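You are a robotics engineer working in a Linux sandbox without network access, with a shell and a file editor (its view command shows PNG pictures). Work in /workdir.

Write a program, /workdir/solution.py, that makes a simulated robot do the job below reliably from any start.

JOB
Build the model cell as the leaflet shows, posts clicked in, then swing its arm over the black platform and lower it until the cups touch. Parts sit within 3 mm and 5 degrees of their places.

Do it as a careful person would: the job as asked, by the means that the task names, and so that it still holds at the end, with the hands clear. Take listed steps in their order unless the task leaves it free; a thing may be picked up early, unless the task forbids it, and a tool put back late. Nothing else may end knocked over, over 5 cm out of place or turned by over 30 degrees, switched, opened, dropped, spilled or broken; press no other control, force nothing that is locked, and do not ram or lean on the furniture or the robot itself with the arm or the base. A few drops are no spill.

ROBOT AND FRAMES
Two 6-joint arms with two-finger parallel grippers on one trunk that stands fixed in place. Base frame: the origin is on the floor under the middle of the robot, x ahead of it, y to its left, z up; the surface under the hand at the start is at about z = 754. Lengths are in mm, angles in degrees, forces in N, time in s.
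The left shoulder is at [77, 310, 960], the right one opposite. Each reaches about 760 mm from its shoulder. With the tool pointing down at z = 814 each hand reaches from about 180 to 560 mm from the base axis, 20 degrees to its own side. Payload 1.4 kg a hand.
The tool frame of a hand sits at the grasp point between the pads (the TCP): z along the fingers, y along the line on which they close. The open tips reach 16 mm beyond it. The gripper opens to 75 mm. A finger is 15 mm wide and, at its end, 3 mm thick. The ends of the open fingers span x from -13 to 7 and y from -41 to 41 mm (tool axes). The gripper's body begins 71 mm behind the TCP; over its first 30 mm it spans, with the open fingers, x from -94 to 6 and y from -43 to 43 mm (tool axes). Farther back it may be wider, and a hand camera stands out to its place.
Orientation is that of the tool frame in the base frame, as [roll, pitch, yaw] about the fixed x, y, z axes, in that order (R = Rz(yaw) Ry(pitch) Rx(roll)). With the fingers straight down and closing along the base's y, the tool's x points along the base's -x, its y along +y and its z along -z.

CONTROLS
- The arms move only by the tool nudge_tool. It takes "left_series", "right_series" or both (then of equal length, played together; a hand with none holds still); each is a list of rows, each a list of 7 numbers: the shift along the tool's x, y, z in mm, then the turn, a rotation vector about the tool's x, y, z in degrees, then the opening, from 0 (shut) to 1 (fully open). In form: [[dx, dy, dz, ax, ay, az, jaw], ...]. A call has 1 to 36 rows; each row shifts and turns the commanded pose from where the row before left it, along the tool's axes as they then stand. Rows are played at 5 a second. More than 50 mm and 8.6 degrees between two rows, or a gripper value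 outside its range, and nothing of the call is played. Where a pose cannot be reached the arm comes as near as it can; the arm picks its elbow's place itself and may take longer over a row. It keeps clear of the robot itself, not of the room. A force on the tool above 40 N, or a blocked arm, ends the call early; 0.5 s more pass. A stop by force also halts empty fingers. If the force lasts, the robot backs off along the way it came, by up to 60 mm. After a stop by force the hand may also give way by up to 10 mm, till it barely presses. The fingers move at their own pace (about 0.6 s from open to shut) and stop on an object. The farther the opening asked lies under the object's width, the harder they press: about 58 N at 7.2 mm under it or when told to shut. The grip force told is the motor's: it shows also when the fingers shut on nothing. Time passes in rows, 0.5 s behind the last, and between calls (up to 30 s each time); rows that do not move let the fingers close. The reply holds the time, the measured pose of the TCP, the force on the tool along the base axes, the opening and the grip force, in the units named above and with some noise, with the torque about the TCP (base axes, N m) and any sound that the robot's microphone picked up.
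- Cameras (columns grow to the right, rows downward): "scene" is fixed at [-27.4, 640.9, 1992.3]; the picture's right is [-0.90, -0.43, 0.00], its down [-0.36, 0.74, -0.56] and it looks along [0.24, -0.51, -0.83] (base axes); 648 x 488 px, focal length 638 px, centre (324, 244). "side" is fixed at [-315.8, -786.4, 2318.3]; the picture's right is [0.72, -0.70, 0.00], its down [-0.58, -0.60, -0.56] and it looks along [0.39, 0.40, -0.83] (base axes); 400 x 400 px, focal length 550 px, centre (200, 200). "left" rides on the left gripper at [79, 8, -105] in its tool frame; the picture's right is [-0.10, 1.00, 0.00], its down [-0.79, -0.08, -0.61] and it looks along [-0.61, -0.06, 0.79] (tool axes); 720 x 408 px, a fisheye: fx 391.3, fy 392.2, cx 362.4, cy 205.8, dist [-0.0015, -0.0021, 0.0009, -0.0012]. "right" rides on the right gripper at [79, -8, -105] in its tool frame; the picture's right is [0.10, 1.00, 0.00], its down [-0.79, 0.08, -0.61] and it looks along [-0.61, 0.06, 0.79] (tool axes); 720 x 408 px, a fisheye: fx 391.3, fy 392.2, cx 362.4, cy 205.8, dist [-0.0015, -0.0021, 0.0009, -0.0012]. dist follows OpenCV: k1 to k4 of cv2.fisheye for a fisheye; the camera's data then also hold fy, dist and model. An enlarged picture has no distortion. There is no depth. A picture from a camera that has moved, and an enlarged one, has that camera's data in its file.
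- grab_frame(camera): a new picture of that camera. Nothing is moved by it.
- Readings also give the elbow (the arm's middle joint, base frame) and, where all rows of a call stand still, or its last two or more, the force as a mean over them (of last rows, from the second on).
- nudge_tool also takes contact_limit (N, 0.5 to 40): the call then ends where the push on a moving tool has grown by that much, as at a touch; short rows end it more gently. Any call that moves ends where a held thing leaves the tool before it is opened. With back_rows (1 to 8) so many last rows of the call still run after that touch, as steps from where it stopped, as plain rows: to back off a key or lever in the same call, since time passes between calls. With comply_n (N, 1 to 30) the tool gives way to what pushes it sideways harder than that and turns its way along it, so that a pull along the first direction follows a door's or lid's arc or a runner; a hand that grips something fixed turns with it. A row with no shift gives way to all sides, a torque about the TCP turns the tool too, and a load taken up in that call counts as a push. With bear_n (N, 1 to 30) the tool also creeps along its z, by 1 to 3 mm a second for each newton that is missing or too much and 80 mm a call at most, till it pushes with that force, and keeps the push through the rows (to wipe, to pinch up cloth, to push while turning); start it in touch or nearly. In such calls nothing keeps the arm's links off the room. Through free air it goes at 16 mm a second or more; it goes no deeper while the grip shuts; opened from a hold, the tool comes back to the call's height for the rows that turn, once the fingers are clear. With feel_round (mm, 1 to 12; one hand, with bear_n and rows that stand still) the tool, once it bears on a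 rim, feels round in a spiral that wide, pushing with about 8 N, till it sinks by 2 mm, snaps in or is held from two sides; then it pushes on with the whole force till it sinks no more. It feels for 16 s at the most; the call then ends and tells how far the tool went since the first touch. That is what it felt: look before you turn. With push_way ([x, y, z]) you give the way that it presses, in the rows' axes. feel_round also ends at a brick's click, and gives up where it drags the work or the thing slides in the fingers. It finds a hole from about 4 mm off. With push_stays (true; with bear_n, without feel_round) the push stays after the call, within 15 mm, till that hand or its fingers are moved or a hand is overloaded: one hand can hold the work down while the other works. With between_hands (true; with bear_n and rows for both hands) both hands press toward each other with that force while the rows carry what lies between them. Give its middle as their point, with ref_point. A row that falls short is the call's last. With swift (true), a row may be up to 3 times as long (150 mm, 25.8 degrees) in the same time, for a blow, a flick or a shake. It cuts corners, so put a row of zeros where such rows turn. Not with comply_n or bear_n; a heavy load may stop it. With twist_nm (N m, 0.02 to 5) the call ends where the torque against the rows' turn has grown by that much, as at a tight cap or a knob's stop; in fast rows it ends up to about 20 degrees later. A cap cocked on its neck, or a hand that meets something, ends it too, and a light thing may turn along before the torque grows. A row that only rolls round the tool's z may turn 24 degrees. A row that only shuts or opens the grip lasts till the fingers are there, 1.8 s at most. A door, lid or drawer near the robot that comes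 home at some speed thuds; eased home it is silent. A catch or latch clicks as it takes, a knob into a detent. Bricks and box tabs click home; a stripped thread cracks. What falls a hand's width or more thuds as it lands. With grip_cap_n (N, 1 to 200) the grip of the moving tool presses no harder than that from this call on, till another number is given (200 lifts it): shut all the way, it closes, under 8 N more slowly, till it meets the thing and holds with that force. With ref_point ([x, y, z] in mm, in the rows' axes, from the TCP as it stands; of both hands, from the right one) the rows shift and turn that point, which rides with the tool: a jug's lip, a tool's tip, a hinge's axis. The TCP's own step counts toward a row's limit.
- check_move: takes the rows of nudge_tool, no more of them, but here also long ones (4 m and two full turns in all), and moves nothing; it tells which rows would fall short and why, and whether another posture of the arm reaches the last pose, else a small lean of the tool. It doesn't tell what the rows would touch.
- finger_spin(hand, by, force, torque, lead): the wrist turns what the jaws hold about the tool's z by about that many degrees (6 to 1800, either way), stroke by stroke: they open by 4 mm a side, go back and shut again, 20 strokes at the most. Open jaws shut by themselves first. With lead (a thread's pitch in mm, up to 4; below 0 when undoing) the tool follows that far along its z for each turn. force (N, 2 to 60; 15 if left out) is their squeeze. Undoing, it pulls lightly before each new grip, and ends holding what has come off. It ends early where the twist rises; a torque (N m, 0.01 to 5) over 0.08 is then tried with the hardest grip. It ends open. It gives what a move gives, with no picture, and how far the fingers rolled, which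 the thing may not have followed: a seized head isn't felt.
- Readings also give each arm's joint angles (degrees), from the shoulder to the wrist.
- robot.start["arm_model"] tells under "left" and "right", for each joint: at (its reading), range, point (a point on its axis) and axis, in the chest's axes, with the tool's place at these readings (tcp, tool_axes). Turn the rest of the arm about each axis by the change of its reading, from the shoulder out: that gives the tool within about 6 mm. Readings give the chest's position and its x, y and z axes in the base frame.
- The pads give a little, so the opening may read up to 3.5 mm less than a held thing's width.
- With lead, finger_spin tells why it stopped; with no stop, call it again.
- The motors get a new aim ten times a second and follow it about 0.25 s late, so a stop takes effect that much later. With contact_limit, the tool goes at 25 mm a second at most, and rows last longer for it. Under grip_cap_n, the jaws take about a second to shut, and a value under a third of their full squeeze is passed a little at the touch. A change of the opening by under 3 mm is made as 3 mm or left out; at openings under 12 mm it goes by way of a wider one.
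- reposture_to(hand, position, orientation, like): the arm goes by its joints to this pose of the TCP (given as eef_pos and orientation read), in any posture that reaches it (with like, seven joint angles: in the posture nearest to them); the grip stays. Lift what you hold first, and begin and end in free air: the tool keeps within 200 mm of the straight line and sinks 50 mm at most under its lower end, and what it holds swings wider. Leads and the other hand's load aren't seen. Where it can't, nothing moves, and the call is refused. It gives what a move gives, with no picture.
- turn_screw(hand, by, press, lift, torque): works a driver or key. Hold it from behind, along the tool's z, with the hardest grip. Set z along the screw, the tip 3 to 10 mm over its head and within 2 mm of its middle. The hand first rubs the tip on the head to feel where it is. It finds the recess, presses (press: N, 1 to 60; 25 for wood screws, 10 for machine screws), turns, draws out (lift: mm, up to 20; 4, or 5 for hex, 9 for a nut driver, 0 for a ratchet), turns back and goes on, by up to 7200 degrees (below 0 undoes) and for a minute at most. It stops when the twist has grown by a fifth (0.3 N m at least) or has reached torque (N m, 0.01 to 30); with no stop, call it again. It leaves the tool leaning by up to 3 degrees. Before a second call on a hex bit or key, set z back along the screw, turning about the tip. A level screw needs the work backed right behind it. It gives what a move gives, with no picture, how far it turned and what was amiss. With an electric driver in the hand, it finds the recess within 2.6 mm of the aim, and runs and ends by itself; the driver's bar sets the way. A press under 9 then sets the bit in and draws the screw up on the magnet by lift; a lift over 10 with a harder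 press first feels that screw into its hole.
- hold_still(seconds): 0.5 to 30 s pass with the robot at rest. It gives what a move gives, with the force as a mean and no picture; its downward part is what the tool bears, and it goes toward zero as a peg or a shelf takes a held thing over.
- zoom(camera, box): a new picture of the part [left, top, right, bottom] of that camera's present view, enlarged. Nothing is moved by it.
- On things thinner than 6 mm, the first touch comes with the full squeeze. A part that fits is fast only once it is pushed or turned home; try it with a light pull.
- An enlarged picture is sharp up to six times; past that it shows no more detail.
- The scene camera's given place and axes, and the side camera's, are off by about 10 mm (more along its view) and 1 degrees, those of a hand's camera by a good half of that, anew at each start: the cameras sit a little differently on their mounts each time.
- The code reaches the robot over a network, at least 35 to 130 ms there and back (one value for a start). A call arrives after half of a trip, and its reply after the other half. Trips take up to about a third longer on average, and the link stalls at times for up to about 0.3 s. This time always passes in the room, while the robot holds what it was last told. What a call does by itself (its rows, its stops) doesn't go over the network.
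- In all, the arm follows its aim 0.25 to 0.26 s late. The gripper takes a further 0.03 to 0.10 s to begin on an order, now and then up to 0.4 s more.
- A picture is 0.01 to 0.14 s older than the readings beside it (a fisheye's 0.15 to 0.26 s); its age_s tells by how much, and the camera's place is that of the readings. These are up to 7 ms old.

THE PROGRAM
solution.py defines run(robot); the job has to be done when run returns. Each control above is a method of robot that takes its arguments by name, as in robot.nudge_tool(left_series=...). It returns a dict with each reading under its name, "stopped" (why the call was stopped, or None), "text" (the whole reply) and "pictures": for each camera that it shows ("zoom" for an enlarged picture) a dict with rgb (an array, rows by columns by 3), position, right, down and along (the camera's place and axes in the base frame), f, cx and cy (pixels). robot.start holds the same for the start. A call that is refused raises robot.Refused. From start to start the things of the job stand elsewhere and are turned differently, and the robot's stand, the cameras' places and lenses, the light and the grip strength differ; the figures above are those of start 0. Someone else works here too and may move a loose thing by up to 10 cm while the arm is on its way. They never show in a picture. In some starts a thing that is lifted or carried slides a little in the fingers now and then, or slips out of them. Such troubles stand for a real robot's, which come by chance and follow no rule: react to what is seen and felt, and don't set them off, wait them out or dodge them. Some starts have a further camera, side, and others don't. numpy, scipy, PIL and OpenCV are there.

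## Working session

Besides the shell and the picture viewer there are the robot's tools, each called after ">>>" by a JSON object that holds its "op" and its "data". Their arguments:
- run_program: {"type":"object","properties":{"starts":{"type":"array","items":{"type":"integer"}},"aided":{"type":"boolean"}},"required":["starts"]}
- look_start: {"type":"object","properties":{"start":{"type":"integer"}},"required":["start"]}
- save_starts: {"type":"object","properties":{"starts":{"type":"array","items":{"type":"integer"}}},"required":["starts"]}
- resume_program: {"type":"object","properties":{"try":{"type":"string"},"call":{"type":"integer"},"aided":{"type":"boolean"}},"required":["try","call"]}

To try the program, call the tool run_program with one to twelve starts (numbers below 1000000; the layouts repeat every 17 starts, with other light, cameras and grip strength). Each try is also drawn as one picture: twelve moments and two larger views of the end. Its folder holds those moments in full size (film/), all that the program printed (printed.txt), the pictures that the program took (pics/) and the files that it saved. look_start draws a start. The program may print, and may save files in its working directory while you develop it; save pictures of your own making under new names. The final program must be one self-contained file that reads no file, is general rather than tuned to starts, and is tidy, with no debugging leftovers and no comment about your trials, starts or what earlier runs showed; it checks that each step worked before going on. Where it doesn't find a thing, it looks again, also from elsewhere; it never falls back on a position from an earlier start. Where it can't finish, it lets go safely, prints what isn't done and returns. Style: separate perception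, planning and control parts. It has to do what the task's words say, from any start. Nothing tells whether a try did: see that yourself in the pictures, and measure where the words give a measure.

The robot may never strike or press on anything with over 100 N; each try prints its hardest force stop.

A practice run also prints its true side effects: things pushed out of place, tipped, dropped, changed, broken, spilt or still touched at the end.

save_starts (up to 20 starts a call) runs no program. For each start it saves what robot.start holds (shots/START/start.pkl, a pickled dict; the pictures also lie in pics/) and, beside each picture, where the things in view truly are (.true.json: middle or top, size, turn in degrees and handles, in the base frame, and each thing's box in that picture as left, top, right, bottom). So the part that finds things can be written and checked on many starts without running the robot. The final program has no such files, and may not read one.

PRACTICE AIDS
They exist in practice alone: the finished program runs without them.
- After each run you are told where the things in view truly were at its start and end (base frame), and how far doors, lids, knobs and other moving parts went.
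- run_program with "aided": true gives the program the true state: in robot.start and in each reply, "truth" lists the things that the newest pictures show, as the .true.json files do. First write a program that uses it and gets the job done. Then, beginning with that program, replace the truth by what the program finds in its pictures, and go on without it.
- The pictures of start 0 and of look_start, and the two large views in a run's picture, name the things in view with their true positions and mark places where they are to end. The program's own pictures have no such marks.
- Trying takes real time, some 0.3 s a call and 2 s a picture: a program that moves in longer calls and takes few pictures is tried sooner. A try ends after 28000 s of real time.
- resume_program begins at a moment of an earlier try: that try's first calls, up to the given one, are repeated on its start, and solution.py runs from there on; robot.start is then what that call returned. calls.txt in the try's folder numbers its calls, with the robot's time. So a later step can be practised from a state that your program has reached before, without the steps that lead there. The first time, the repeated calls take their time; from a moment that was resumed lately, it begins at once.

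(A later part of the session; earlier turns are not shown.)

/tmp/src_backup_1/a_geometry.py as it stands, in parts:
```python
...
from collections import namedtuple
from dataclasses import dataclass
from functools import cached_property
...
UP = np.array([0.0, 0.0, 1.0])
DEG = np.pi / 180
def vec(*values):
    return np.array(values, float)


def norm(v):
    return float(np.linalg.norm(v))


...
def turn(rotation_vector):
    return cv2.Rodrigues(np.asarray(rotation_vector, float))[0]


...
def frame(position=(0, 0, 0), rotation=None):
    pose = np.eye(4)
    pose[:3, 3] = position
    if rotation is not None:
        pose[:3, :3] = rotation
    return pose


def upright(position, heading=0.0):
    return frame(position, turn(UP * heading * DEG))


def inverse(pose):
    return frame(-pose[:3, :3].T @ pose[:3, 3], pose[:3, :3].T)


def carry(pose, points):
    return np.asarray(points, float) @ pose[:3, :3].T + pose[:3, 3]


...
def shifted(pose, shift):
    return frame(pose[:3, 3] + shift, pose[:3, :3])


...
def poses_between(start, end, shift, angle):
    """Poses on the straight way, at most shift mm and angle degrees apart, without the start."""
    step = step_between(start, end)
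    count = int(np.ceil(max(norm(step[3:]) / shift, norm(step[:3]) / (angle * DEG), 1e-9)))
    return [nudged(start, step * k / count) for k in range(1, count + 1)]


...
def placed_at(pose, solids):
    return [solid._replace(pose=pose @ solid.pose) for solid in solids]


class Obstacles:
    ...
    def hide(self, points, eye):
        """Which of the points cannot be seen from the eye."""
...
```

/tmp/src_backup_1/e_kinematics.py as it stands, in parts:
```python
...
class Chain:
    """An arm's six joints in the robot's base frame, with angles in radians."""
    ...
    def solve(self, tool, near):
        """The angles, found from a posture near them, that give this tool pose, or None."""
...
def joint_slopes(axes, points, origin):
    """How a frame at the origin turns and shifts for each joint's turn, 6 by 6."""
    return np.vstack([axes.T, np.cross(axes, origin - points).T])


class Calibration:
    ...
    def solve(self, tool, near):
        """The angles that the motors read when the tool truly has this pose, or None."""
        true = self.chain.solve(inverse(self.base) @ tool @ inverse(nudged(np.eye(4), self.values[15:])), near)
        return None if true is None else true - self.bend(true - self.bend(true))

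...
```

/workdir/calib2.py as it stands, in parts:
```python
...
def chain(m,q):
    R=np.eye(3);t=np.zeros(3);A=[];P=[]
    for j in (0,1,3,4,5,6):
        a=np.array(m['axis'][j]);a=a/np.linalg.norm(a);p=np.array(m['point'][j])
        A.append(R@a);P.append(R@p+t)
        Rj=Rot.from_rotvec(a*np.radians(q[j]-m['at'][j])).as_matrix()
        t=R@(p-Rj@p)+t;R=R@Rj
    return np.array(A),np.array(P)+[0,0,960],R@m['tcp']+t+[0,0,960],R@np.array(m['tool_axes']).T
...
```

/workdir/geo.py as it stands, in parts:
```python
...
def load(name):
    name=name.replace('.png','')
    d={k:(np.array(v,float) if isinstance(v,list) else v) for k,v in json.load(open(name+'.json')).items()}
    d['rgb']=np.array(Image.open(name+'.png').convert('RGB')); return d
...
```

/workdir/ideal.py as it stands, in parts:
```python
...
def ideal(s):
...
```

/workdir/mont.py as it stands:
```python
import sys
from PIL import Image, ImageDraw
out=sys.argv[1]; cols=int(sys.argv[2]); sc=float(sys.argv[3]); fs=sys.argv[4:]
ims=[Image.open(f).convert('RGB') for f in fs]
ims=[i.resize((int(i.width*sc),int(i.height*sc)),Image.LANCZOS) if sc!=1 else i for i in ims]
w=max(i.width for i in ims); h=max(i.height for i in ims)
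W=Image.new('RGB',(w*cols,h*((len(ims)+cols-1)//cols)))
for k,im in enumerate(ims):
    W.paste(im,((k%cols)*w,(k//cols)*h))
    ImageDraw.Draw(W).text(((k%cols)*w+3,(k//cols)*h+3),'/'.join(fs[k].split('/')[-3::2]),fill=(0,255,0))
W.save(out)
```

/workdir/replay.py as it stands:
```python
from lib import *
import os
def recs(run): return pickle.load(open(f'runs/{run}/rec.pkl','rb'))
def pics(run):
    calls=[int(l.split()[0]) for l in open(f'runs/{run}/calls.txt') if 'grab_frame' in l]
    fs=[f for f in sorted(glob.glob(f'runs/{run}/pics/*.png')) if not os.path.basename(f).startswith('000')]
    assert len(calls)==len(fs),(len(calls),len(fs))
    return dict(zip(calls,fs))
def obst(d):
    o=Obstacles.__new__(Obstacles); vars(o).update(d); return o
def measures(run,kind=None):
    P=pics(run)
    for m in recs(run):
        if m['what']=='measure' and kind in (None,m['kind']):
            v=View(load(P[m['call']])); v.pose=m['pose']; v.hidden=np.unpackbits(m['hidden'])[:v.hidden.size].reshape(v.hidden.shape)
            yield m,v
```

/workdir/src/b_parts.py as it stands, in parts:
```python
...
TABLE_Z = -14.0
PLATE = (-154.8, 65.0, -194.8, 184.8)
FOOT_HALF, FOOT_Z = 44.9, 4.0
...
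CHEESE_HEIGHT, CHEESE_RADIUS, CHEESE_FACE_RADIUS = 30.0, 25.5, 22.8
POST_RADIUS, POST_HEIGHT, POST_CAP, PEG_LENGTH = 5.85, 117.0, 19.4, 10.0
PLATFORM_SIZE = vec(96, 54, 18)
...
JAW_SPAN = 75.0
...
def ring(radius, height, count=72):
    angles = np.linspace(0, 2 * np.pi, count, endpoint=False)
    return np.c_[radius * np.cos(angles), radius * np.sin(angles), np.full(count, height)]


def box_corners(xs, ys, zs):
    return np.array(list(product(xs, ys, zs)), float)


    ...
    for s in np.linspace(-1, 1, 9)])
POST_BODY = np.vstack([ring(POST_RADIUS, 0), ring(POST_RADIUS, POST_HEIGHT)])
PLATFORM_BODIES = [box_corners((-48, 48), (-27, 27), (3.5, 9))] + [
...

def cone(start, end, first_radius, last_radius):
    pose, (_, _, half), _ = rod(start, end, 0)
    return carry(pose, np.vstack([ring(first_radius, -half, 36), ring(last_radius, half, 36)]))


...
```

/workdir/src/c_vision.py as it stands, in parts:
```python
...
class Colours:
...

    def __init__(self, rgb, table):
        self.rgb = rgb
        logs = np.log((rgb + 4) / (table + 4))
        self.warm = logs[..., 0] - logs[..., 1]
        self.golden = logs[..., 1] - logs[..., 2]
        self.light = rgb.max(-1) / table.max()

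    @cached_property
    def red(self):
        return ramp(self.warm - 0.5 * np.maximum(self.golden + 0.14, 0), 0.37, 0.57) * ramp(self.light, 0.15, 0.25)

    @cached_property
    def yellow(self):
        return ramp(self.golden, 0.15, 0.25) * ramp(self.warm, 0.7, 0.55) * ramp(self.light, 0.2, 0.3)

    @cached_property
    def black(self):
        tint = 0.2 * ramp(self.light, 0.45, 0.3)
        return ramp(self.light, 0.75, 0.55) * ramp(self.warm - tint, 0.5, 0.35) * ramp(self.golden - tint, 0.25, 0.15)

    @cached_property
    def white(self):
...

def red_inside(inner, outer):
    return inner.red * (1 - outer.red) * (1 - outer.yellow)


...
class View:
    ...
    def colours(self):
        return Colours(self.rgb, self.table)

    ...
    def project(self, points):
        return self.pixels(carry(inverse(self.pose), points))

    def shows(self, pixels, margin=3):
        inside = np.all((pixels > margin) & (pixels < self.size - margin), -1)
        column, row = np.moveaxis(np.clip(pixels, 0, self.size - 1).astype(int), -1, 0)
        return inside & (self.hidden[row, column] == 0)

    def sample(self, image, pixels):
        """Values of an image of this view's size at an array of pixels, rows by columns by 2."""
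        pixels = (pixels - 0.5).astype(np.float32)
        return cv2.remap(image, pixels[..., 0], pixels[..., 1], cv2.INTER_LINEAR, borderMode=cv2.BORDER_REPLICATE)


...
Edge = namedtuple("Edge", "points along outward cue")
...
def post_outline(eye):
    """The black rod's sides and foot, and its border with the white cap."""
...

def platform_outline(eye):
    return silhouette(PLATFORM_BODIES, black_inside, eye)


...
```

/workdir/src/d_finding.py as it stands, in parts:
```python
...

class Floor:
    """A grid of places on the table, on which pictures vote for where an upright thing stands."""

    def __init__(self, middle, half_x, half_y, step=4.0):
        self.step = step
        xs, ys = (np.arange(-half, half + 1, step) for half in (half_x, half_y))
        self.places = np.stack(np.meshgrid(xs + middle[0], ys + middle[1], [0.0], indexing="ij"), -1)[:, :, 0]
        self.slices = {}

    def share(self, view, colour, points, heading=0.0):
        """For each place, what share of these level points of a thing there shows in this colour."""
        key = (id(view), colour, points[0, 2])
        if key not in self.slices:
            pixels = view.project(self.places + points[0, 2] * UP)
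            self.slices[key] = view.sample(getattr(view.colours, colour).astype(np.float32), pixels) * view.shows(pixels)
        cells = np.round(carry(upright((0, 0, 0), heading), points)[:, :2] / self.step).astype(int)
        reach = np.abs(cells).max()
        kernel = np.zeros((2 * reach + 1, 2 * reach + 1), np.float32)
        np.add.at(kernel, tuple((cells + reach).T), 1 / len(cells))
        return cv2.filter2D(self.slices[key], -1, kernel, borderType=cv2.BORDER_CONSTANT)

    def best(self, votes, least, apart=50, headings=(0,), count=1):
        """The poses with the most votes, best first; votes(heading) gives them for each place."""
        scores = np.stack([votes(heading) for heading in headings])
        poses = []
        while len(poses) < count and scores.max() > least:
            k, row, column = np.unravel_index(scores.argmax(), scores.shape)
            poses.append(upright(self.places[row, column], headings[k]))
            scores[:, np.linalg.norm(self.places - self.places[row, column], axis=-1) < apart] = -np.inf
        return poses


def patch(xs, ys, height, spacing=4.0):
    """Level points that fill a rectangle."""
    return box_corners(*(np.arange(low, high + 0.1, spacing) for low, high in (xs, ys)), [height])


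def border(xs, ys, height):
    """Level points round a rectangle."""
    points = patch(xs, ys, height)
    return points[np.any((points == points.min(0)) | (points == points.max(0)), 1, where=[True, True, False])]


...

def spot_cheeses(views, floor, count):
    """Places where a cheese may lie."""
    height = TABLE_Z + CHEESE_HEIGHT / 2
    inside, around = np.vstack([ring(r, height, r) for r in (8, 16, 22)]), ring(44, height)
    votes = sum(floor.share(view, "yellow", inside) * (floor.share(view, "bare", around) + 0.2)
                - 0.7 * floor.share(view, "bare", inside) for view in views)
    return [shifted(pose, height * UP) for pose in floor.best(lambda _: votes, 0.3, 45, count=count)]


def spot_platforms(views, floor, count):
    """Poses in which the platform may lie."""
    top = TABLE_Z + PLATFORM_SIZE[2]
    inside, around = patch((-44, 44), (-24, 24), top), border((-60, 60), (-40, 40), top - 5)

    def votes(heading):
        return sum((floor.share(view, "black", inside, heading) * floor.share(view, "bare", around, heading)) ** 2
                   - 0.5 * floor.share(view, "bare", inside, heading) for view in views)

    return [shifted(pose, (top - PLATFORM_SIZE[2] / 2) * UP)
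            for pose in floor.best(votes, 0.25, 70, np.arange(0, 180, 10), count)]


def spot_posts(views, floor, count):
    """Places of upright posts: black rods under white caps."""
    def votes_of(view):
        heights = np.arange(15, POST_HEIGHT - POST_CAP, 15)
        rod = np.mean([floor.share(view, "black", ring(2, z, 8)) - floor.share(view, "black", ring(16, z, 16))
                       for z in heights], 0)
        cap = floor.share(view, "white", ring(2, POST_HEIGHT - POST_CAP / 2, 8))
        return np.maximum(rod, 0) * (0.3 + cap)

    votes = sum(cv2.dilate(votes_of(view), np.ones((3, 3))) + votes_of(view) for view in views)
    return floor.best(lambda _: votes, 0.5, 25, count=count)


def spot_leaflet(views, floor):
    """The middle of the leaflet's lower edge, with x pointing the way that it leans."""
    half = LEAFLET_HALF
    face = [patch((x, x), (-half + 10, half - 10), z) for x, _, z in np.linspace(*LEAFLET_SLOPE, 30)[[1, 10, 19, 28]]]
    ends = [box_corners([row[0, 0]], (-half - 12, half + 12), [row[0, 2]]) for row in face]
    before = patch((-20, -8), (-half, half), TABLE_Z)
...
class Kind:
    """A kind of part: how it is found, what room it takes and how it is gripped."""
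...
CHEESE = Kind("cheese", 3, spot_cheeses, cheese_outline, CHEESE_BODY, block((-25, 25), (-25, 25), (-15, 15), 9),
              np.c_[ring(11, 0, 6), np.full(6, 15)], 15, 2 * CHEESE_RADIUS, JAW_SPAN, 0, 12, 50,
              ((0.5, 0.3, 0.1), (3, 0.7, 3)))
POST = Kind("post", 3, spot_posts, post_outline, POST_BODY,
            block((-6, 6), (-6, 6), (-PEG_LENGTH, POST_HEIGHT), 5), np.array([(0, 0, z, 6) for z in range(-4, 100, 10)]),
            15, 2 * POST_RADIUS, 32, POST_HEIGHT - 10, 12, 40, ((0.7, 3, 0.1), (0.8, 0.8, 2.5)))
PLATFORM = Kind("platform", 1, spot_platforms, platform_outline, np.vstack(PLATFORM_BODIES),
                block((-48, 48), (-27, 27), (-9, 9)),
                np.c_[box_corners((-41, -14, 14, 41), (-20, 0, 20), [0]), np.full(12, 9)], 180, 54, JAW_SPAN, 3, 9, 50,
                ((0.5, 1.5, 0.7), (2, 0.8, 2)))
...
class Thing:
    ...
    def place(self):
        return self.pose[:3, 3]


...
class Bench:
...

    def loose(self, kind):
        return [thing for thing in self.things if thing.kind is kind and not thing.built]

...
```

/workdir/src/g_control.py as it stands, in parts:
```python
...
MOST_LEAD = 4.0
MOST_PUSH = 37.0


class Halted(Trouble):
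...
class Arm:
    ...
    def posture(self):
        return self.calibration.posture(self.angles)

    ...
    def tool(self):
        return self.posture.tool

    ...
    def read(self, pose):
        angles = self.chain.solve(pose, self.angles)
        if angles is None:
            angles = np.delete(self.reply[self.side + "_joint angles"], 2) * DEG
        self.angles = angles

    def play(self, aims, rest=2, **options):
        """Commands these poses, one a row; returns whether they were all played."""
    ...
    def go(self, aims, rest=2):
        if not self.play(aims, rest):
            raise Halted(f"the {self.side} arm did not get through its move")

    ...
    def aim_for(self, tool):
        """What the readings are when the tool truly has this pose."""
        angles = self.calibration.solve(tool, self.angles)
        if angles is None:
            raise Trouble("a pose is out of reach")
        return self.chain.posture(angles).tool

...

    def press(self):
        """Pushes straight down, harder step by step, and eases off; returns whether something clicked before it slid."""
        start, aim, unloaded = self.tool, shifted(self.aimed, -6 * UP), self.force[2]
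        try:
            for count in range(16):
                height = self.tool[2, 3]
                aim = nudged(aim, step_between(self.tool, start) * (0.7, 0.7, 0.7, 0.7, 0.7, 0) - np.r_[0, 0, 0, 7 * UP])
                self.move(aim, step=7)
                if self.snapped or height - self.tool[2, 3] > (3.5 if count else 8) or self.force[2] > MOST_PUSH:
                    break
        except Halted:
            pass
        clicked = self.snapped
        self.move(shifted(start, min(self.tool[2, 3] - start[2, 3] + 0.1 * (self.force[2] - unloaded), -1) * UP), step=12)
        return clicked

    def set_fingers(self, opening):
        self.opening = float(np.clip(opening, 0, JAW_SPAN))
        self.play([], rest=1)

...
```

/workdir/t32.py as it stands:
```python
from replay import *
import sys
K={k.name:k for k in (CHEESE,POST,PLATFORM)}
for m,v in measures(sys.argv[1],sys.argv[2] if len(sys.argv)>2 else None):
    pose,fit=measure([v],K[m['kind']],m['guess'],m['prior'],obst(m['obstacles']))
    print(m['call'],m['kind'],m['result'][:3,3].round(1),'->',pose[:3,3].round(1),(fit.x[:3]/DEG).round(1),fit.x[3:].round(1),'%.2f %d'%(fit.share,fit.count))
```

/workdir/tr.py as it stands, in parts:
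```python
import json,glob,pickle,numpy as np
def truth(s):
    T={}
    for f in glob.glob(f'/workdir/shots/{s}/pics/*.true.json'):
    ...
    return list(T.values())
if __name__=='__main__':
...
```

```bash
cd /workdir && cat $(ls -d runs/022*)/out.txt | grep -v "  plate" | cut -c8-150
```

```text
c150   measure post [-91.4 148.    2. ] h-59.9 tilt [ 0.  -0.1] x [ 0.6 -0.2 -0. ] [-0.   1.7 -1.9] sh 0.91 n 106
c151    play l 0  p[-94.2 152.5 114.2] h-60 l0 err [ 0.3 -1.  -0.4] r0.3 F [ 0. -0. -0.] w 18.9
c152    play l 0  p[-94.1 151.8 113.2] h-60 l1 err [ 0.4 -1.7 -1.3] r0.2 F [ 1. -1.  0.] w 31.8
c153    play l 3  p[-93.5 151.1 149. ] h-60 l0 err [ 0.5 -0.7 -4.2] r0.2 F [-0. -0.  0.] w 31.8
c154    play l 1  p[-91.3 147.8 147.7] h-60 l1 err [ 0.4 -1.   1.9] r0.6 F [-0.  1.  1.] w 31.8
c155    play l 0  p[-91.  147.6 146.6] h-60 l0 err [ 0.6 -1.2  0.7] r0.1 F [ 1. -1.  1.] w 0.0
c157    play l 8  p[-91.7 148.4 134.3] h-60 l0 err [ 0.7 -0.7  4.6] r0.3 F [ 1. -2.  3.] w 0.0
c159    play l 2  p[-91.6 149.3 133.4] h-60 l0 err [ 1.   0.5 16.7] r0.5 F [ 2. -2.  9.] w 0.0
c160    play l 2  p[-91.6 150.1 133.2] h-60 l0 err [ 0.7  2.  23.5] r1.0 F [ 1. -2. 11.] w 0.0
c161    play l 2  p[-91.2 150.3 132.7] h-60 l0 err [ 0.8  3.4 30. ] r1.5 F [-0. -0. 13.] w 0.0
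c162    play l 2  p[-90.7 149.2 132.3] h-60 l1 err [ 1.3  3.7 36.6] r2.3 F [-0. -0. 15.] w 0.0
c163    play l 2  p[-88.5 147.5 131.9] h-60 l1 err [ 3.9  2.7 43.3] r3.2 F [ 0.  0. 17.] w 0.0
c164    play l 2  p[-87.3 145.6 131.5] h-60 l1 err [ 7.   0.2 49.9] r4.1 F [-2.  2. 19.] w 0.0
c165    play l 2  p[-85.6 146.1 130.9] h-60 l1 err [11.5 -1.2 56.5] r5.3 F [-0.  1. 22.] w 0.0
c166    play l 2  p[-92.6 147.5 129.5] h-60 l0 err [ 8.4 -1.3 62.1] r4.9 F [-0.  0. 23.] w 0.0 heard: snap
c167    play l 6  p[-89.9 148.  133.9] h-60 l1 err [ 1.2 -0.4  2.4] r0.5 F [-0. -1.  0.] w 0.0
c168    play l 3  p[-88.6 146.4 157.5] h-60 l1 err [ 1.3 -1.6 -1.3] r0.1 F [0. 0. 1.] w 0.0
c168 True
c168  plan post [ 44. 344.   0.] (229, 'left', 10, -15, 60) t2.4
c168   route 3 clear 29..61 q [11. 34. 67. 67. 89. -3.] t0.2
c169    play l 11  p[ 32.3 345.2 193.4] h-15 l10 err [ 0.3 -2.   2.6] r0.3 F [-1. -0. -0.] w 31.8
c170   measure post [ 44.7 343.    0.3] h0.0 tilt [ 0. -0.] x [0. 0. 0.] [ 0.7 -1.   0.3] sh 1.00 n 119
c170   measure post [ 44.7 343.    0.4] h0.0 tilt [ 0. -0.] x [0. 0. 0.] [ 4.7 -1.   0.4] sh 1.00 n 119
c170  stock [('po', 45.0, 343.0), ('pl', -144.0, -336.0)] t0.0
c171    play l 4  p[ 37.  342.8 155.5] h-15 l11 err [ 1.1 -2.6  2.3] r0.6 F [-0.  1.  0.] w 31.8
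c172   measure post [ 44.7 343.1   0.7] h0.0 tilt [ 0. -0.] x [0. 0. 0.] [-0.   0.1  0.4] sh 1.00 n 119
c173    play l 6  p[ 40.7 343.  114.8] h-15 l11 err [ 1.3 -1.6  3.1] r0.6 F [0. 0. 0.] w 31.8
c174    play l 3  p[ 38.4 344.5 110.3] h-15 l10 err [ 0.2 -1.6  1.5] r0.4 F [ 0. -0.  0.] w 31.8
c175    play l 3  p[ 38.9 344.4 110.9] h-15 l10 err [-0.3 -1.8  0.6] r0.4 F [-1.  0. -1.] w 31.8
c176    play l 0  p[ 39.  344.7 110.9] h-15 l10 err [-0.2 -1.5  0.6] r0.4 F [-0. -0. -0.] w 11.1
c177    play l 5  p[ 36.6 343.8 146.6] h-15 l10 err [-2.4 -0.9 -4.3] r0.6 F [-0.  0. -0.] w 11.1
c177   route 4 clear 26..13 q [ 50.  41.  65.  75.  97. 111.] t10.1
c178    play l 25  p[-103.9   71.   144. ] h60 l10 err [-1.3 -1.2  4. ] r0.6 F [-1.  2. -1.] w 10.7
c179   measure post [-102.7   74.    33.7] h60.3 tilt [0.5 0.6] x [-0.1  0.8 -0. ] [-1.2 -0.3 -0.6] sh 0.78 n 94
c180    play l 4  p[-96.8  82.1 125.2] h60 l10 err [-1.  -1.8 -2.2] r0.5 F [ 1. -1. -0.] w 10.7
c181   measure post [-95.9  86.5  14.2] h60.3 tilt [0.6 0. ] x [-0.3  0.7  0. ] [-1.  -0.3 -0.9] sh 0.75 n 90
c182    play l 12  p[-95.4  84.7 119.4] h60 l10 err [-0.9 -1.6  5.5] r0.4 F [ 0. -1.  3.] w 10.7
c183   measure post [-92.9  88.7   8.7] h59.8 tilt [-0.1  0.4] x [-0.5  0.6 -0. ] [-0.9 -0.6 -0.9] sh 0.70 n 84
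c184    play l 12  p[-94.1  84.5 119.3] h60 l10 err [-0.6 -2.7  5.9] r0.8 F [1. 0. 2.] w 10.7
c185   measure post [-88.   91.4   8.6] h60.0 tilt [-2.  -1.3] x [ 1.6 -1.   0. ] [ 2.1  3.1 -0.9] sh 0.65 n 78
c186    play l 12  p[-92.3  87.6 112.9] h60 l10 err [ 0.6 -1.3 -0.6] r0.0 F [ 2. -1. -0.] w 10.7
c187   measure post [-91.5  91.2   1.9] h60.0 tilt [1.1 0.7] x [-0.4  0.6  0. ] [-0.9 -0.6 -0.8] sh 0.65 n 70
c188    play l 2  p[-92.2  87.2 111.6] h60 l9 err [ 0.8 -1.4 11.1] r0.4 F [ 1. -1.  6.] w 10.7
c189    play l 2  p[-92.7  87.2 111.1] h60 l9 err [ 0.7 -1.4 17.7] r0.9 F [-1.  0.  8.] w 10.7
c190    play l 2  p[-93.1  87.4 110.4] h60 l9 err [ 0.3 -1.2 24.1] r1.4 F [-2.  2.  8.] w 10.7
c191    play l 2  p[-93.1  87.  109.9] h60 l9 err [ 0.  -1.5 30.6] r1.8 F [-2.  2. 11.] w 10.7
c192    play l 2  p[-92.3  87.  109.8] h60 l9 err [ 0.6 -1.6 37.5] r2.0 F [-2.  2. 13.] w 10.7
c193    play l 2  p[-92.5  86.8 109.4] h60 l9 err [ 0.8 -1.9 44.1] r2.3 F [-1.  0. 17.] w 10.7
c194    play l 2  p[-92.9  86.7 108.6] h60 l9 err [ 0.5 -2.3 50.4] r2.7 F [-2.  3. 18.] w 10.7
c195    play l 2  p[-92.7  87.  108.1] h60 l9 err [ 0.6 -2.3 57. ] r3.2 F [-3.  3. 20.] w 11.1
c196    play l 2  p[-92.2  86.3 106.7] h60 l9 err [ 1.1 -3.1 62.6] r3.2 F [-4.  4. 23.] w 10.7 heard: snap
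c197    play l 6  p[-93.3  87.6 110.8] h60 l9 err [-0.6  0.3  1.8] r0.3 F [-2.  3. -1.] w 10.7
c198    play l 0  p[-92.9  87.5 110.9] h60 l9 err [-0.2  0.2  1.9] r0.3 F [-0.  2. -0.] w 18.9
c199    play l 0  p[-92.8  87.4 110.8] h60 l9 err [-0.1  0.1  1.8] r0.3 F [-2.  1. -0.] w 31.8
c200    play l 3  p[-92.6  87.5 147.2] h60 l9 err [ 0.2  0.  -3.6] r0.4 F [-1.  1. -1.] w 31.8
c200  plan platform [-144. -336.   -5.] (244, 'right', 0, -40, -38) t0.2
c200   route 3 clear 20..82 q [-44.  -1. 108.  60.  88.  -8.] t0.3
c201    play l 22  p[-188.9  614.4  206.4] h35 l11 err [-1.5  0.3 -1.9] r0.3 F [1. 0. 0.] w 31.8
c201   route 2 clear 81..66 q [-35.  19. 116.  42.  92.   6.] t0.0
c202    play r 6  p[-147.5 -335.5   85.9] h-40 l0 err [-0.5 -2.2  1.6] r0.3 F [-0. -0.  1.] w 75.1
c203   measure platform [-145.7 -340.2   -5. ] h139.4 tilt [ 0. -0.] x [ 0.   0.  -0.6] [-1.7 -4.2 -0. ] sh 1.00 n 226
c203   measure platform [-145.7 -340.2   -5. ] h139.4 tilt [ 0. -0.] x [ 0.   0.  -0.6] [-5.7  3.8 -0. ] sh 1.00 n 226
c203  stock [('pl', -146.0, -340.0)] t0.0
c204    play r 4  p[-147.6 -338.4   48.3] h-40 l0 err [ 1.2 -0.8  2. ] r0.3 F [-0.  0.  1.] w 75.1
c205   measure platform [-147.  -340.3   -4.6] h139.2 tilt [0. 0.] x [-0.  -0.  -0.1] [-1.2 -0.2  0.4] sh 1.00 n 226
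c206    play r 6  p[-148.8 -338.1    6.6] h-41 l0 err [ 1.2 -0.3  1.9] r0.3 F [-0. -0. -0.] w 75.1
c207    play r 3  p[-150.  -337.1    4.1] h-41 l0 err [1.2 0.3 1.2] r0.3 F [0. 0. 1.] w 75.1
c208    play r 0  p[-149.6 -337.4    3.7] h-41 l0 err [ 1.6 -0.   0.8] r0.4 F [0. 0. 1.] w 53.3
c209    play r 6  p[-150.6 -336.1   50.6] h-41 l-0 err [-0.9  1.3 -3.2] r0.4 F [ 0.  1. -2.] w 53.3
c209   route 2 clear 47..30 q [  6.  22. 121.  33.  91.  45.] t0.0
c210    play r 10  p[ -93.7 -116.4   48.1] h-38 l0 err [ 1.6 -0.5  0.8] r0.1 F [-1.  0. -0.] w 53.3
c211   measure platform [ -90.5 -119.5   39.6] h-37.9 tilt [ 0.1 -0. ] x [-0.1  0.2  0. ] [-0.2  0.2  0.3] sh 0.99 n 156
c212    play r 3  p[ -93.7 -116.4   34.2] h-38 l0 err [ 1.6 -0.7  1.8] r0.1 F [0. 0. 1.] w 53.3
c213   measure platform [ -90.9 -119.6   26.1] h-37.9 tilt [-0.1 -0. ] x [-0.1  0.3  0. ] [-0.2  0.2  0.3] sh 0.92 n 145
c214    play r 12  p[ -95.3 -115.3   16.5] h-38 l0 err [ 0.5 -0.   2.5] r0.4 F [-0.  0.  2.] w 53.3
c215   measure platform [ -92.7 -117.9    8.7] h-37.7 tilt [-0.  -0.3] x [0.1 0.5 0.1] [-0.4  0.2  0.7] sh 0.66 n 105
c216    play r 1  p[ -95.2 -115.6   16.6] h-38 l0 err [ 0.5 -0.1 -0. ] r0.1 F [ 0.  0. -1.] w 53.3
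c217    play r 0  p[ -95.8 -115.6   16.4] h-38 l0 err [-0.1 -0.1 -0.2] r0.1 F [1. 0. 1.] w 61.4
c218    play r 0  p[ -96.2 -115.5   16.3] h-38 l0 err [-0.5  0.  -0.3] r0.1 F [-1. -1. -1.] w 75.1
c219    play r 4  p[ -98.5 -115.9   65.1] h-38 l-0 err [-2.3 -0.4 -1.2] r0.2 F [ 1.  1. -1.] w 75.1
c220   measure platform [ -92.7 -117.7    8.5] h-37.7 tilt [0. 0.] x [-0.   0.   0.2] [-0.5  0.7 -0.5] sh 0.76 n 170
c220  handhold [ 0.   34.78] (389, 'right', array([ 92.,   0., 160.]), 'p[ 92.7  -1.7 163.7] h170 l18', np.float64(-0.39), array([ 0.  , 34.78]
c220   route 3 clear 28..66 q [   5.   11.   93.   55.   68. -104.] t0.5
c221    play r 27  p[  26.7 -113.9  230.9] h111 l19 err [-1.  -0.6 -2.9] r0.5 F [ 0.  0. -0.] w 45.9
c222   model [70.07 35.34] guesses 1 [69.23 34.78] t0.0
c223    play r 8  p[ 47.8 -79.3 166.8] h112 l18 err [ 0.1 -0.5  2.8] r0.4 F [-0. -0.  0.] w 45.9
c224    play r 3  p[ 47.5 -78.7 164. ] h112 l18 err [-0.  -0.3  2.7] r0.4 F [-0.  0.  0.] w 45.9
c225    play r 0  p[ 47.3 -79.2 163.5] h112 l18 err [-0.2 -0.8  2.2] r0.3 F [0. 1. 2.] w 19.2
c226    play r 5  p[ 30.  -86.6 162.9] h100 l18 err [-0.2 -0.1  1.6] r0.4 F [ 1. -1.  2.] w 19.2
c226   setting [58.33 35.37]
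c227    play r 5  p[ 12.2 -90.9 162.9] h89 l18 err [0.7 0.1 1.5] r0.7 F [ 1. -2.  2.] w 19.2
c227   setting [46.89 35.33]
c228    play r 5  p[ -7.  -92.3 162.6] h77 l18 err [ 0.7 -1.1  1.3] r0.7 F [ 1. -1.  2.] w 19.2
c228   setting [34.91 34.95]
c229    play r 5  p[-26.  -88.9 162.4] h65 l18 err [ 0.5 -1.2  1.1] r0.6 F [ 0. -0.  3.] w 19.2
c229   setting [22.89 34.88]
c230    play r 5  p[-43.9 -81.7 162.3] h53 l18 err [ 0.3 -1.4  1. ] r0.7 F [ 1. -1.  1.] w 19.2
c230   setting [10.95 34.79]
c231    play r 5  p[-54.2 -74.5 162.5] h45 l18 err [ 0.3 -0.8  1.2] r0.4 F [-0. -1.  0.] w 19.2
c231   setting [ 3.2  35.06]
c232    play r 5  p[-57.  -72.7 162.2] h43 l18 err [ 0.4 -1.2  1. ] r0.5 F [ 0. -1.  1.] w 19.2
c232   setting [ 1.14 34.92]
c233    play r 5  p[-57.8 -71.7 162.5] h42 l18 err [ 0.5 -1.   1.2] r0.5 F [-0. -2.  0.] w 19.2
c233   setting [ 0.34 35.1 ]
c234    play r 3  p[-57.8 -72.6 162.4] h42 l18 err [ 0.3 -1.1  1.4] r0.3 F [1. 0. 1.] w 18.9
c235    play r 0  p[-57.9 -72.2 162.4] h42 l18 err [ 0.1 -0.7  1.4] r0.2 F [1. 1. 1.] w 27.0
c236    play r 0  p[-58.2 -72.2 161.8] h42 l18 err [-0.2 -0.7  0.8] r0.2 F [-0.  1.  0.] w 45.9
c237    play r 7  p[-95.7 -66.5 231.6] h42 l18 err [-0.6 -0.5 -2.7] r0.2 F [ 1.  0. -1.] w 45.9
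c238   model [-0.32 34.8 ] guesses 1 [ 0.34 35.1 ] t0.0
c238  handhold [-0.32 -1.  ] (398, 'right', array([ 92.,   0., 160.]), 'p[ 93.8  -0.  163.6] h180 l30', np.float64(0.0), array([-0.32, -1.  ]))
c238   route 2 clear 58..57 q [  8.  -8. 111.  51.  70. -39.] t0.0
c239    play r 6  p[ -82.4 -104.7  231.5] h52 l30 err [ 0.8  1.1 -1. ] r0.2 F [0. 1. 0.] w 45.9
c240   model [-0.37 34.67] guesses 1 [-0.32 34.8 ] t0.0
c241    play r 8  p[-58.9 -74.5 165.9] h52 l31 err [-0.5 -0.4  2.8] r0.3 F [ 1. -0.  0.] w 45.9
c242    play r 3  p[-58.4 -74.5 162.4] h52 l31 err [-0.5 -0.8  2.2] r0.3 F [0. 0. 1.] w 45.9
c243    play r 0  p[-58.  -74.9 161.9] h52 l31 err [-0.1 -1.2  1.6] r0.3 F [-0.  0. -1.] w 18.9
c244    play r 5  p[-69.6 -89.1 144. ] h51 l42 err [-0.3 -0.9  2.4] r0.6 F [0. 0. 2.] w 18.9
c244   setting [-0.51 23.14]
c245    play r 5  p[ -78.7 -100.1  121.6] h52 l54 err [-0.7 -1.   1.9] r0.6 F [-2. -1.  3.] w 18.9
c245   setting [-0.66 11.14]
c246    play r 5  p[ -83.8 -106.1  103.9] h52 l62 err [-1.4 -1.7  1.4] r0.5 F [-2. -2.  2.] w 18.9
c246   setting [-0.73  2.43]
c247    play r 5  p[ -85.4 -106.6   98. ] h52 l65 err [-2.2 -1.   0.6] r0.2 F [-5. -3.  4.] w 18.9
c247   setting [-1.15 -0.29]
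c248    play r 5  p[ -85.  -107.    97.8] h52 l66 err [-1.5 -1.   2. ] r0.4 F [-4. -4.  5.] w 18.9
c248   setting [-0.92 -0.38]
c249    play r 5  p[ -84.5 -107.4   97.6] h52 l67 err [-0.8 -1.   3.4] r0.6 F [-5. -2.  5.] w 18.9
c249   setting [-0.64 -0.45]
c250    play r 5  p[ -83.9 -108.    97.3] h52 l69 err [-0.  -1.4  4.9] r1.0 F [-3. -2.  5.] w 18.9
c250   setting [-0.28 -0.58]
c251    play r 5  p[ -83.9 -107.6   96.9] h52 l69 err [ 0.2 -0.6  6.3] r1.2 F [-3. -1.  5.] w 18.9
c251   setting [-0.38 -0.67]
c252    play r 3  p[ -83.6 -107.4   98.4] h52 l68 err [-0.2 -1.4  2.8] r1.7 F [-2. -3.  0.] w 18.9
c253    play r 0  p[ -83.2 -107.    95.6] h52 l66 err [ 0.4 -0.9  0.1] r0.5 F [ 0. -1. -0.] w 26.6
c254    play r 0  p[ -83.5 -107.3   95.1] h52 l66 err [ 0.1 -1.2 -0.3] r0.1 F [ 1. -1. -1.] w 45.9
c255    play r 7  p[-131.3 -164.5  128.8] h52 l65 err [-1.3  0.2 -2.8] r0.6 F [ 0. -0. -1.] w 45.9
c256   model [0.57 0.76] guesses 1 [-0.38 -0.67] t0.0
c256   route 2 clear 82..82 q [-44.  -1. 108.  60.  88.  -8.] t0.0
c257    play l 2  p[-189.3  614.   206.2] h35 l11 err [-1.9 -0.1 -2.1] r0.2 F [ 1.  0. -1.] w 31.8
c257   route 3 clear 16..82 q [-44.  -1. 108.  58.  90.  -8.] t0.3
c258    play r 19  p[-180.1 -366.7  206.3] h-35 l11 err [-0.5 -1.2 -0.7] r0.5 F [-1.  0. -1.] w 45.9
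c258 end
```

```bash
cd /workdir
cat > t33.py <<'P'
from replay import *
for run,s in (('021_start2',2),('022_start2',2),('015_start1',1),('014_start1',1)):
    d=pickle.load(open(f'shots/{s}/start.pkl','rb')); ch=Chain(d['arm_model']['left'],np.array(d['chest position']))
    D=[];T=[]
    for r in recs(run):
        if r['what']=='play' and r['side']=='left':
            q=r['angles']; qa=ch.solve(r['aim'],q); p=ch.posture(q); J=joint_slopes(p.axes,p.points,p.tool[:3,3])
            w=np.r_[np.array(r['reply']['left_moment']),np.array(r['reply']['left_force'])/1000]
            D.append(q-qa);T.append(J.T@w)
    D=np.array(D);T=np.array(T); k=(D*T).sum(0)/(D*D).sum(0)
    print(run,k,'res',(T-k*D).std(0),'maxT',abs(T).max(0))
P
python3 t33.py; python3 mont.py v/a.png 2 0.66 runs/022_start2/fit_185.jpg runs/022_start2/fit_215.jpg runs/022_start2/fit_222.jpg runs/022_start2/fit_256.jpg
```

```text
021_start2 [54.78 86.58 68.57  7.77 -4.26  8.74] res [0.18 0.8  0.38 0.39 0.08 0.03] maxT [0.46 9.94 5.05 1.51 0.15 0.09]
022_start2 [-22.09  79.98  69.87   8.6    7.12   9.22] res [0.19 0.79 0.47 0.36 0.09 0.05] maxT [0.55 9.17 4.97 1.36 0.39 0.2 ]
015_start1 [-13.18  88.72  76.73   8.4   -8.77   7.56] res [0.19 0.59 0.42 0.32 0.09 0.03] maxT [0.46 9.43 4.67 1.55 0.21 0.07]
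014_start1 [-21.73 102.5   96.71 -11.32   7.83  -0.48] res [0.14 0.95 0.42 0.17 0.06 0.03] maxT [0.5  2.96 2.44 0.53 0.23 0.09]
```

View /workdir/v/a.png

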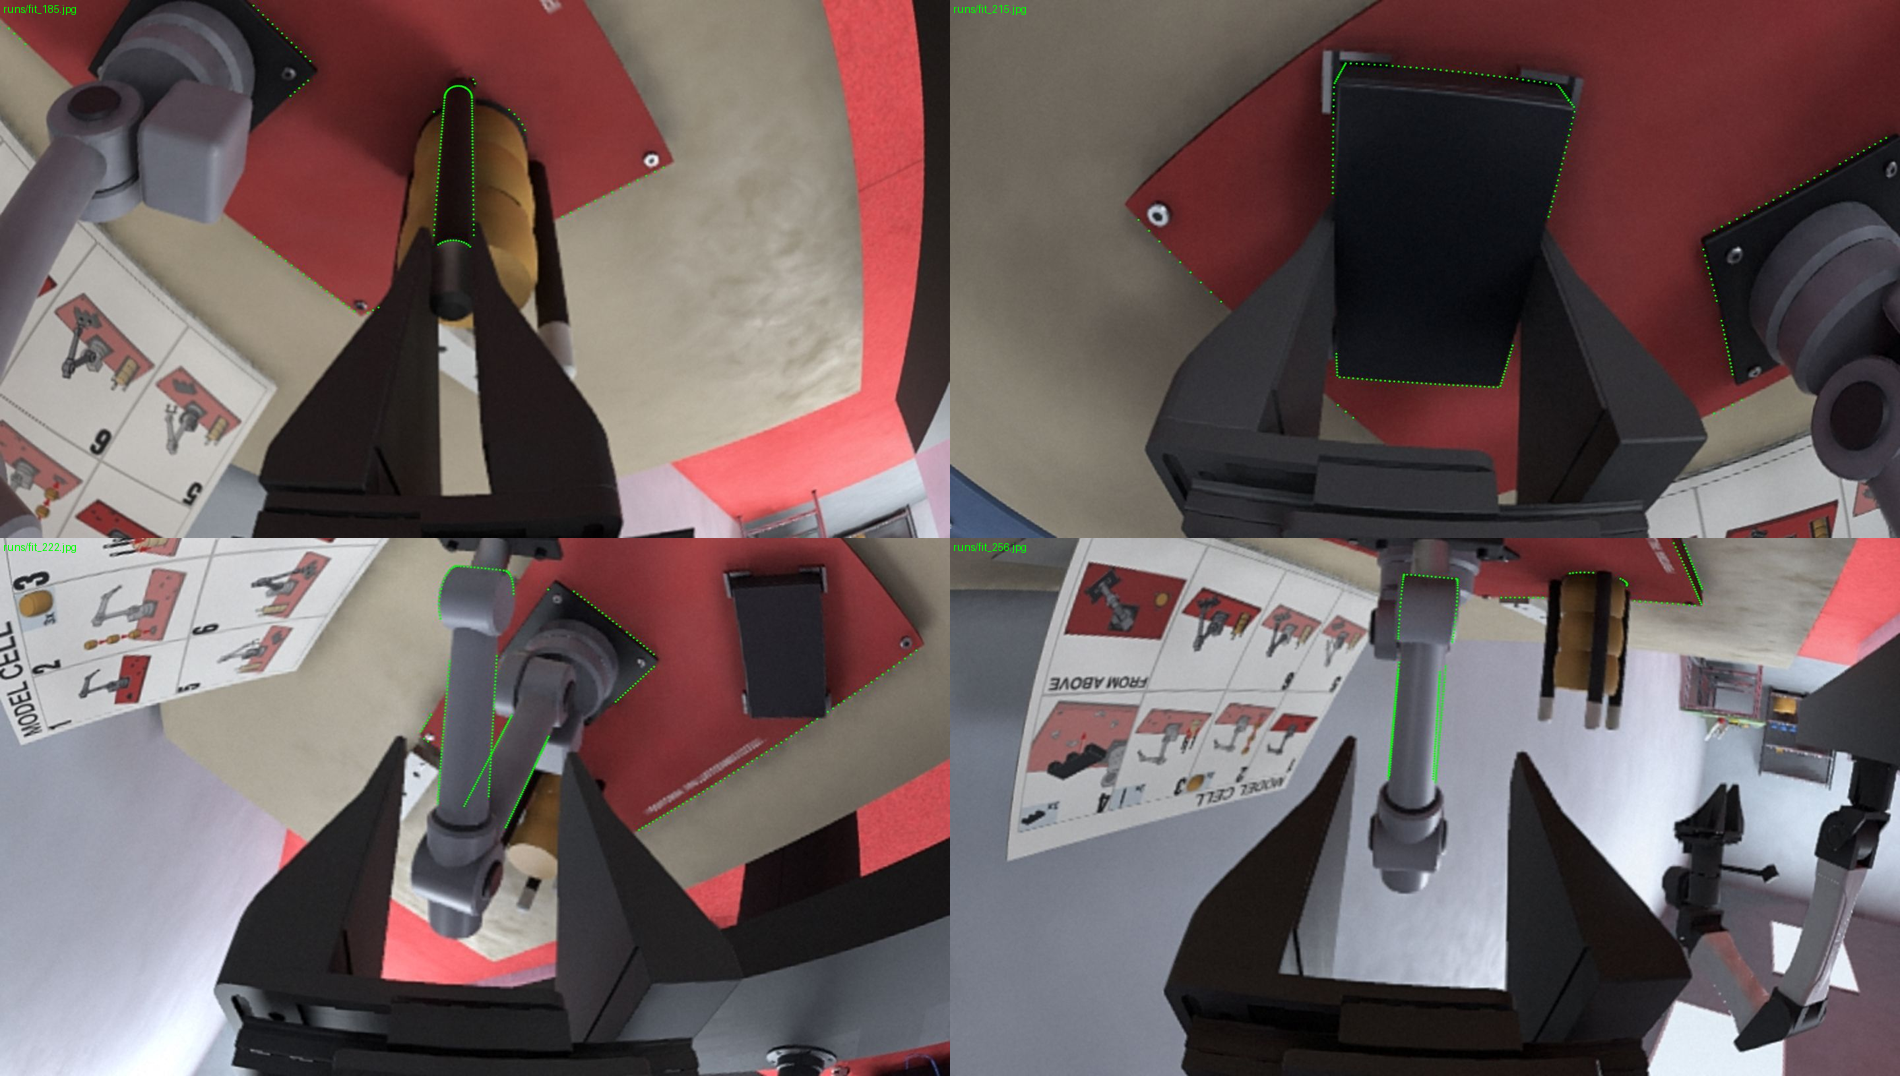

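```bash
cd /workdir && cp -r src /tmp/src_backup_2 && python3 - <<'P'
def sub(path, old, new):
    s=open(path).read(); assert old in s, (path, old); open(path,'w').write(s.replace(old,new,1))
def between(path, first, last, new):
    s=open(path).read(); a=s.index(first); b=s.index(last,a) if last else len(s); open(path,'w').write(s[:a]+new+s[b:])
B='src/b_parts.py'
sub(B,'''POST_BODY =''','''# A post that lies has its own axes: z up, x from the cap to the peg, the origin where it is gripped.
LYING = frame((104, 0, 0), turn([0, -90 * DEG, 0]))
POST_BODY =''')
sub(B,'''def cone(''','''def ground_under(places):
    x, y = places[..., 0], places[..., 1]
    return np.where((PLATE[0] < x) & (x < PLATE[1]) & (PLATE[2] < y) & (y < PLATE[3]), 0.0, TABLE_Z)


def cone(''')
C='src/c_vision.py'
sub(C,'''

def red_inside''','''
    @cached_property
    def empty(self):
        return np.maximum(self.bare, self.red)


def red_inside''')
sub(C,'''def platform_outline''','''def lying_post_outline(eye):
    axes = LYING[:3, :3].T
    return [Edge(carry(LYING, points), along @ axes, outward @ axes, cue)
            for points, along, outward, cue in post_outline(carry(inverse(LYING), eye))]


def platform_outline''')
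sub(C,'''    def shows(self''','''    def hide(self, points):
        """Leaves out the part of the picture that a convex body covers."""
        rim = np.round(np.clip(self.project(points), -3000, 3000)).astype(np.int32)
        cv2.fillConvexPoly(self.hidden, cv2.convexHull(rim), 1)

    def shows(self''')
D='src/d_finding.py'
between(D,'class Floor','def patch','''class Floor:
    """A grid of places on the table and the plate, on which pictures vote for where a thing is."""

    def __init__(self, middle, half_x, half_y, step=4.0):
        self.step = step
        xs, ys = (np.arange(-half, half + 1, step) for half in (half_x, half_y))
        self.places = np.stack(np.meshgrid(xs + middle[0], ys + middle[1], [0.0], indexing="ij"), -1)[:, :, 0]
        self.slices = {}

    def grounded(self):
        """The same grid, with heights counted from what is underfoot and not from the plate's top."""
        floor = copy(self)
        floor.places, floor.slices = self.places + ground_under(self.places)[..., None] * UP, {}
        return floor

    def share(self, view, colour, points, heading=0.0):
        """For each place, what share of these level points of a thing there shows in this colour."""
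        key = (id(view), colour, points[0, 2])
        if key not in self.slices:
            pixels = view.project(self.places + points[0, 2] * UP)
            self.slices[key] = view.sample(getattr(view.colours, colour).astype(np.float32), pixels) * view.shows(pixels)
        cells = np.round(carry(upright((0, 0, 0), heading), points)[:, :2] / self.step).astype(int)
        reach = np.abs(cells).max()
        kernel = np.zeros((2 * reach + 1, 2 * reach + 1), np.float32)
        np.add.at(kernel, tuple((cells + reach).T), 1 / len(cells))
        return cv2.filter2D(self.slices[key], -1, kernel, borderType=cv2.BORDER_CONSTANT)

    def best(self, votes, least, apart=50, headings=(0,), count=1, height=0.0):
        """The poses with the most votes, best first; votes(heading) gives them for each place."""
        scores = np.stack([votes(heading) for heading in headings])
        poses = []
        while len(poses) < count and scores.max() > least:
            k, row, column = np.unravel_index(scores.argmax(), scores.shape)
            poses.append(upright(self.places[row, column] + height * UP, headings[k]))
            scores[:, np.linalg.norm(self.places - self.places[row, column], axis=-1) < apart] = -np.inf
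        return poses


''')
between(D,'def spot_cheeses','def spot_posts','''def spot_cheeses(views, floor, count):
    """Places where a cheese may lie."""
    floor, height = floor.grounded(), CHEESE_HEIGHT / 2
    inside, around = np.vstack([ring(r, height, r) for r in (8, 16, 22)]), ring(44, height)
    votes = sum(floor.share(view, "yellow", inside) * (floor.share(view, "empty", around) + 0.2)
                - 0.7 * floor.share(view, "empty", inside) for view in views)
    return floor.best(lambda _: votes, 0.3, 45, count=count, height=height)


def spot_platforms(views, floor, count):
    """Poses in which the platform may lie."""
    floor, top = floor.grounded(), PLATFORM_SIZE[2]
    inside, around = patch((-44, 44), (-24, 24), top), border((-60, 60), (-40, 40), top - 5)

    def votes(heading):
        return sum((floor.share(view, "black", inside, heading) * floor.share(view, "empty", around, heading)) ** 2
                   - 0.5 * floor.share(view, "empty", inside, heading) for view in views)

    return floor.best(votes, 0.25, 70, np.arange(0, 180, 10), count, top / 2)


def spot_lying_posts(views, floor, count):
    """Poses in which a post may lie: a black rod, with a cap at one end and a red peg at the other."""
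    floor = floor.grounded()
    rod, cap, peg = (patch(xs, (0, 0), POST_RADIUS) for xs in ((12, 100), (-10, 2), (108, 112)))
    sides = [rod + vec(0, y, 0) for y in (-16, 16)]

    def votes(heading):
        total = 0
        for view in views:
            def share(colour, points):
                return floor.share(view, colour, points, heading)

            thin = share("black", rod) - np.maximum(*(share("black", side) for side in sides))
            ends = share("white", cap) - share("red", cap) + share("red", peg) - share("black", cap) - share("black", peg)
            total += np.maximum(thin, 0) ** 2 * (1 + 0.25 * ends) - 0.3 * share("empty", rod)
        return total

    return floor.best(votes, 0.4, 60, np.arange(0, 360, 6), count, POST_RADIUS)


''')
between(D,'PLATFORM = Kind','PLATFORM = Kind','''LYING_POST = Kind("lying post", 0, spot_lying_posts, lying_post_outline, carry(LYING, POST_BODY),
                  placed_at(LYING, [POST.solid])[0], np.c_[carry(LYING, POST.spheres[:, :3]), POST.spheres[:, 3]],
                  180, POST.width, POST.opening, 0, 5, 135, POST.play)
''')
between(D,'    def loose(self','','''    def loose(self, *kinds):
        return [thing for thing in self.things if thing.kind in kinds and not thing.built]

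    def built(self, kind):
        return [thing for thing in self.things if thing.kind is kind and thing.built]

    def take_stock(self, views):
        """Forgets loose parts where the views show nothing, and adds those that they show instead."""
        def gone(thing):
            points = carry(thing.pose, thing.kind.spheres[:, :3])
            return any(np.mean(view.sample(view.colours.empty, pixels[None]) * view.shows(pixels)) > 0.8
                       for view, pixels in ((view, view.project(points)) for view in views))

        self.things = [thing for thing in self.things if thing.built or not gone(thing)]
        floor = Floor((0, 0), 380, 680)
        for view in views:
            view.hide(box_corners((-FOOT_HALF, FOOT_HALF), (-FOOT_HALF, FOOT_HALF), (0, FOOT_Z)))
            for thing in self.things:
                if thing.built:
                    view.hide(carry(thing.pose, thing.kind.corners))
        for kind, alike in ((CHEESE, [CHEESE]), (POST, [POST, LYING_POST]), (PLATFORM, [PLATFORM]), (LYING_POST, [POST, LYING_POST])):
            known = [thing for thing in self.things if thing.kind in alike]
            wanted = alike[0].count - len(known) - sum(arm.load is not None and arm.load.kind in alike for arm in self.arms)
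            taken = [thing.place for thing in self.things + self.mistaken if thing.kind is kind]
            for pose in kind.spot(views, floor, kind.count + 3) if wanted > 0 else ():
                if wanted and all(norm((pose[:3, 3] - place)[:2]) > 35 for place in taken):
                    self.things.append(Thing(kind, pose))
                    wanted -= 1


''')
sub('src/a_geometry.py','from dataclasses','from copy import copy\nfrom dataclasses')
G='src/g_control.py'
between(G,'    def press(self)','    def set_fingers','''    def push(self, tool, force):
        """Commands what the soft joints need in order to press straight down with a force while the tool has this pose."""
        angles = self.chain.solve(self.aim_for(tool), self.angles)
        pose, axes, points = self.chain.posture(angles)
        bent = angles - force * UP @ joint_slopes(axes, points, pose[:3, 3])[3:] / STIFFNESS
        self.go(poses_between(self.aim, self.chain.posture(bent).tool, 8, 2))

    def press(self):
        """Pushes down, harder step by step, and eases off; returns whether something clicked before it slid."""
        start = self.tool
        with suppress(Halted):
            for count, force in enumerate(np.arange(7, 50, 3.5)):
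                height = self.tool[2, 3]
                self.push(shifted(start, (height - start[2, 3]) * UP), force)
                if self.snapped or height - self.tool[2, 3] > (3.5 if count else 8) or self.force[2] > MOST_PUSH:
                    break
        clicked = self.snapped
        self.push(shifted(start, (self.tool[2, 3] - start[2, 3]) * UP), 0)
        return clicked

''')
sub(G,'MOST_PUSH = 37.0\n','MOST_PUSH = 37.0\nSTIFFNESS = 1000 * vec(80, 80, 75, 9, 9, 9)  # of the joints, in N mm a radian\n')
sub(G,'''    def set_fingers(self, opening):
        self.opening = float(np.clip(opening, 0, JAW_SPAN))
        self.play([], rest=1)''','''    def set_fingers(self, opening, **options):
        self.opening = float(np.clip(opening, 0, JAW_SPAN))
        self.play([], rest=1, **options)''')
sub('src/a_geometry.py','from copy','from contextlib import suppress\nfrom copy')
P
grep -n "grip_cap" -r src | head
```

```text
(no output)
```

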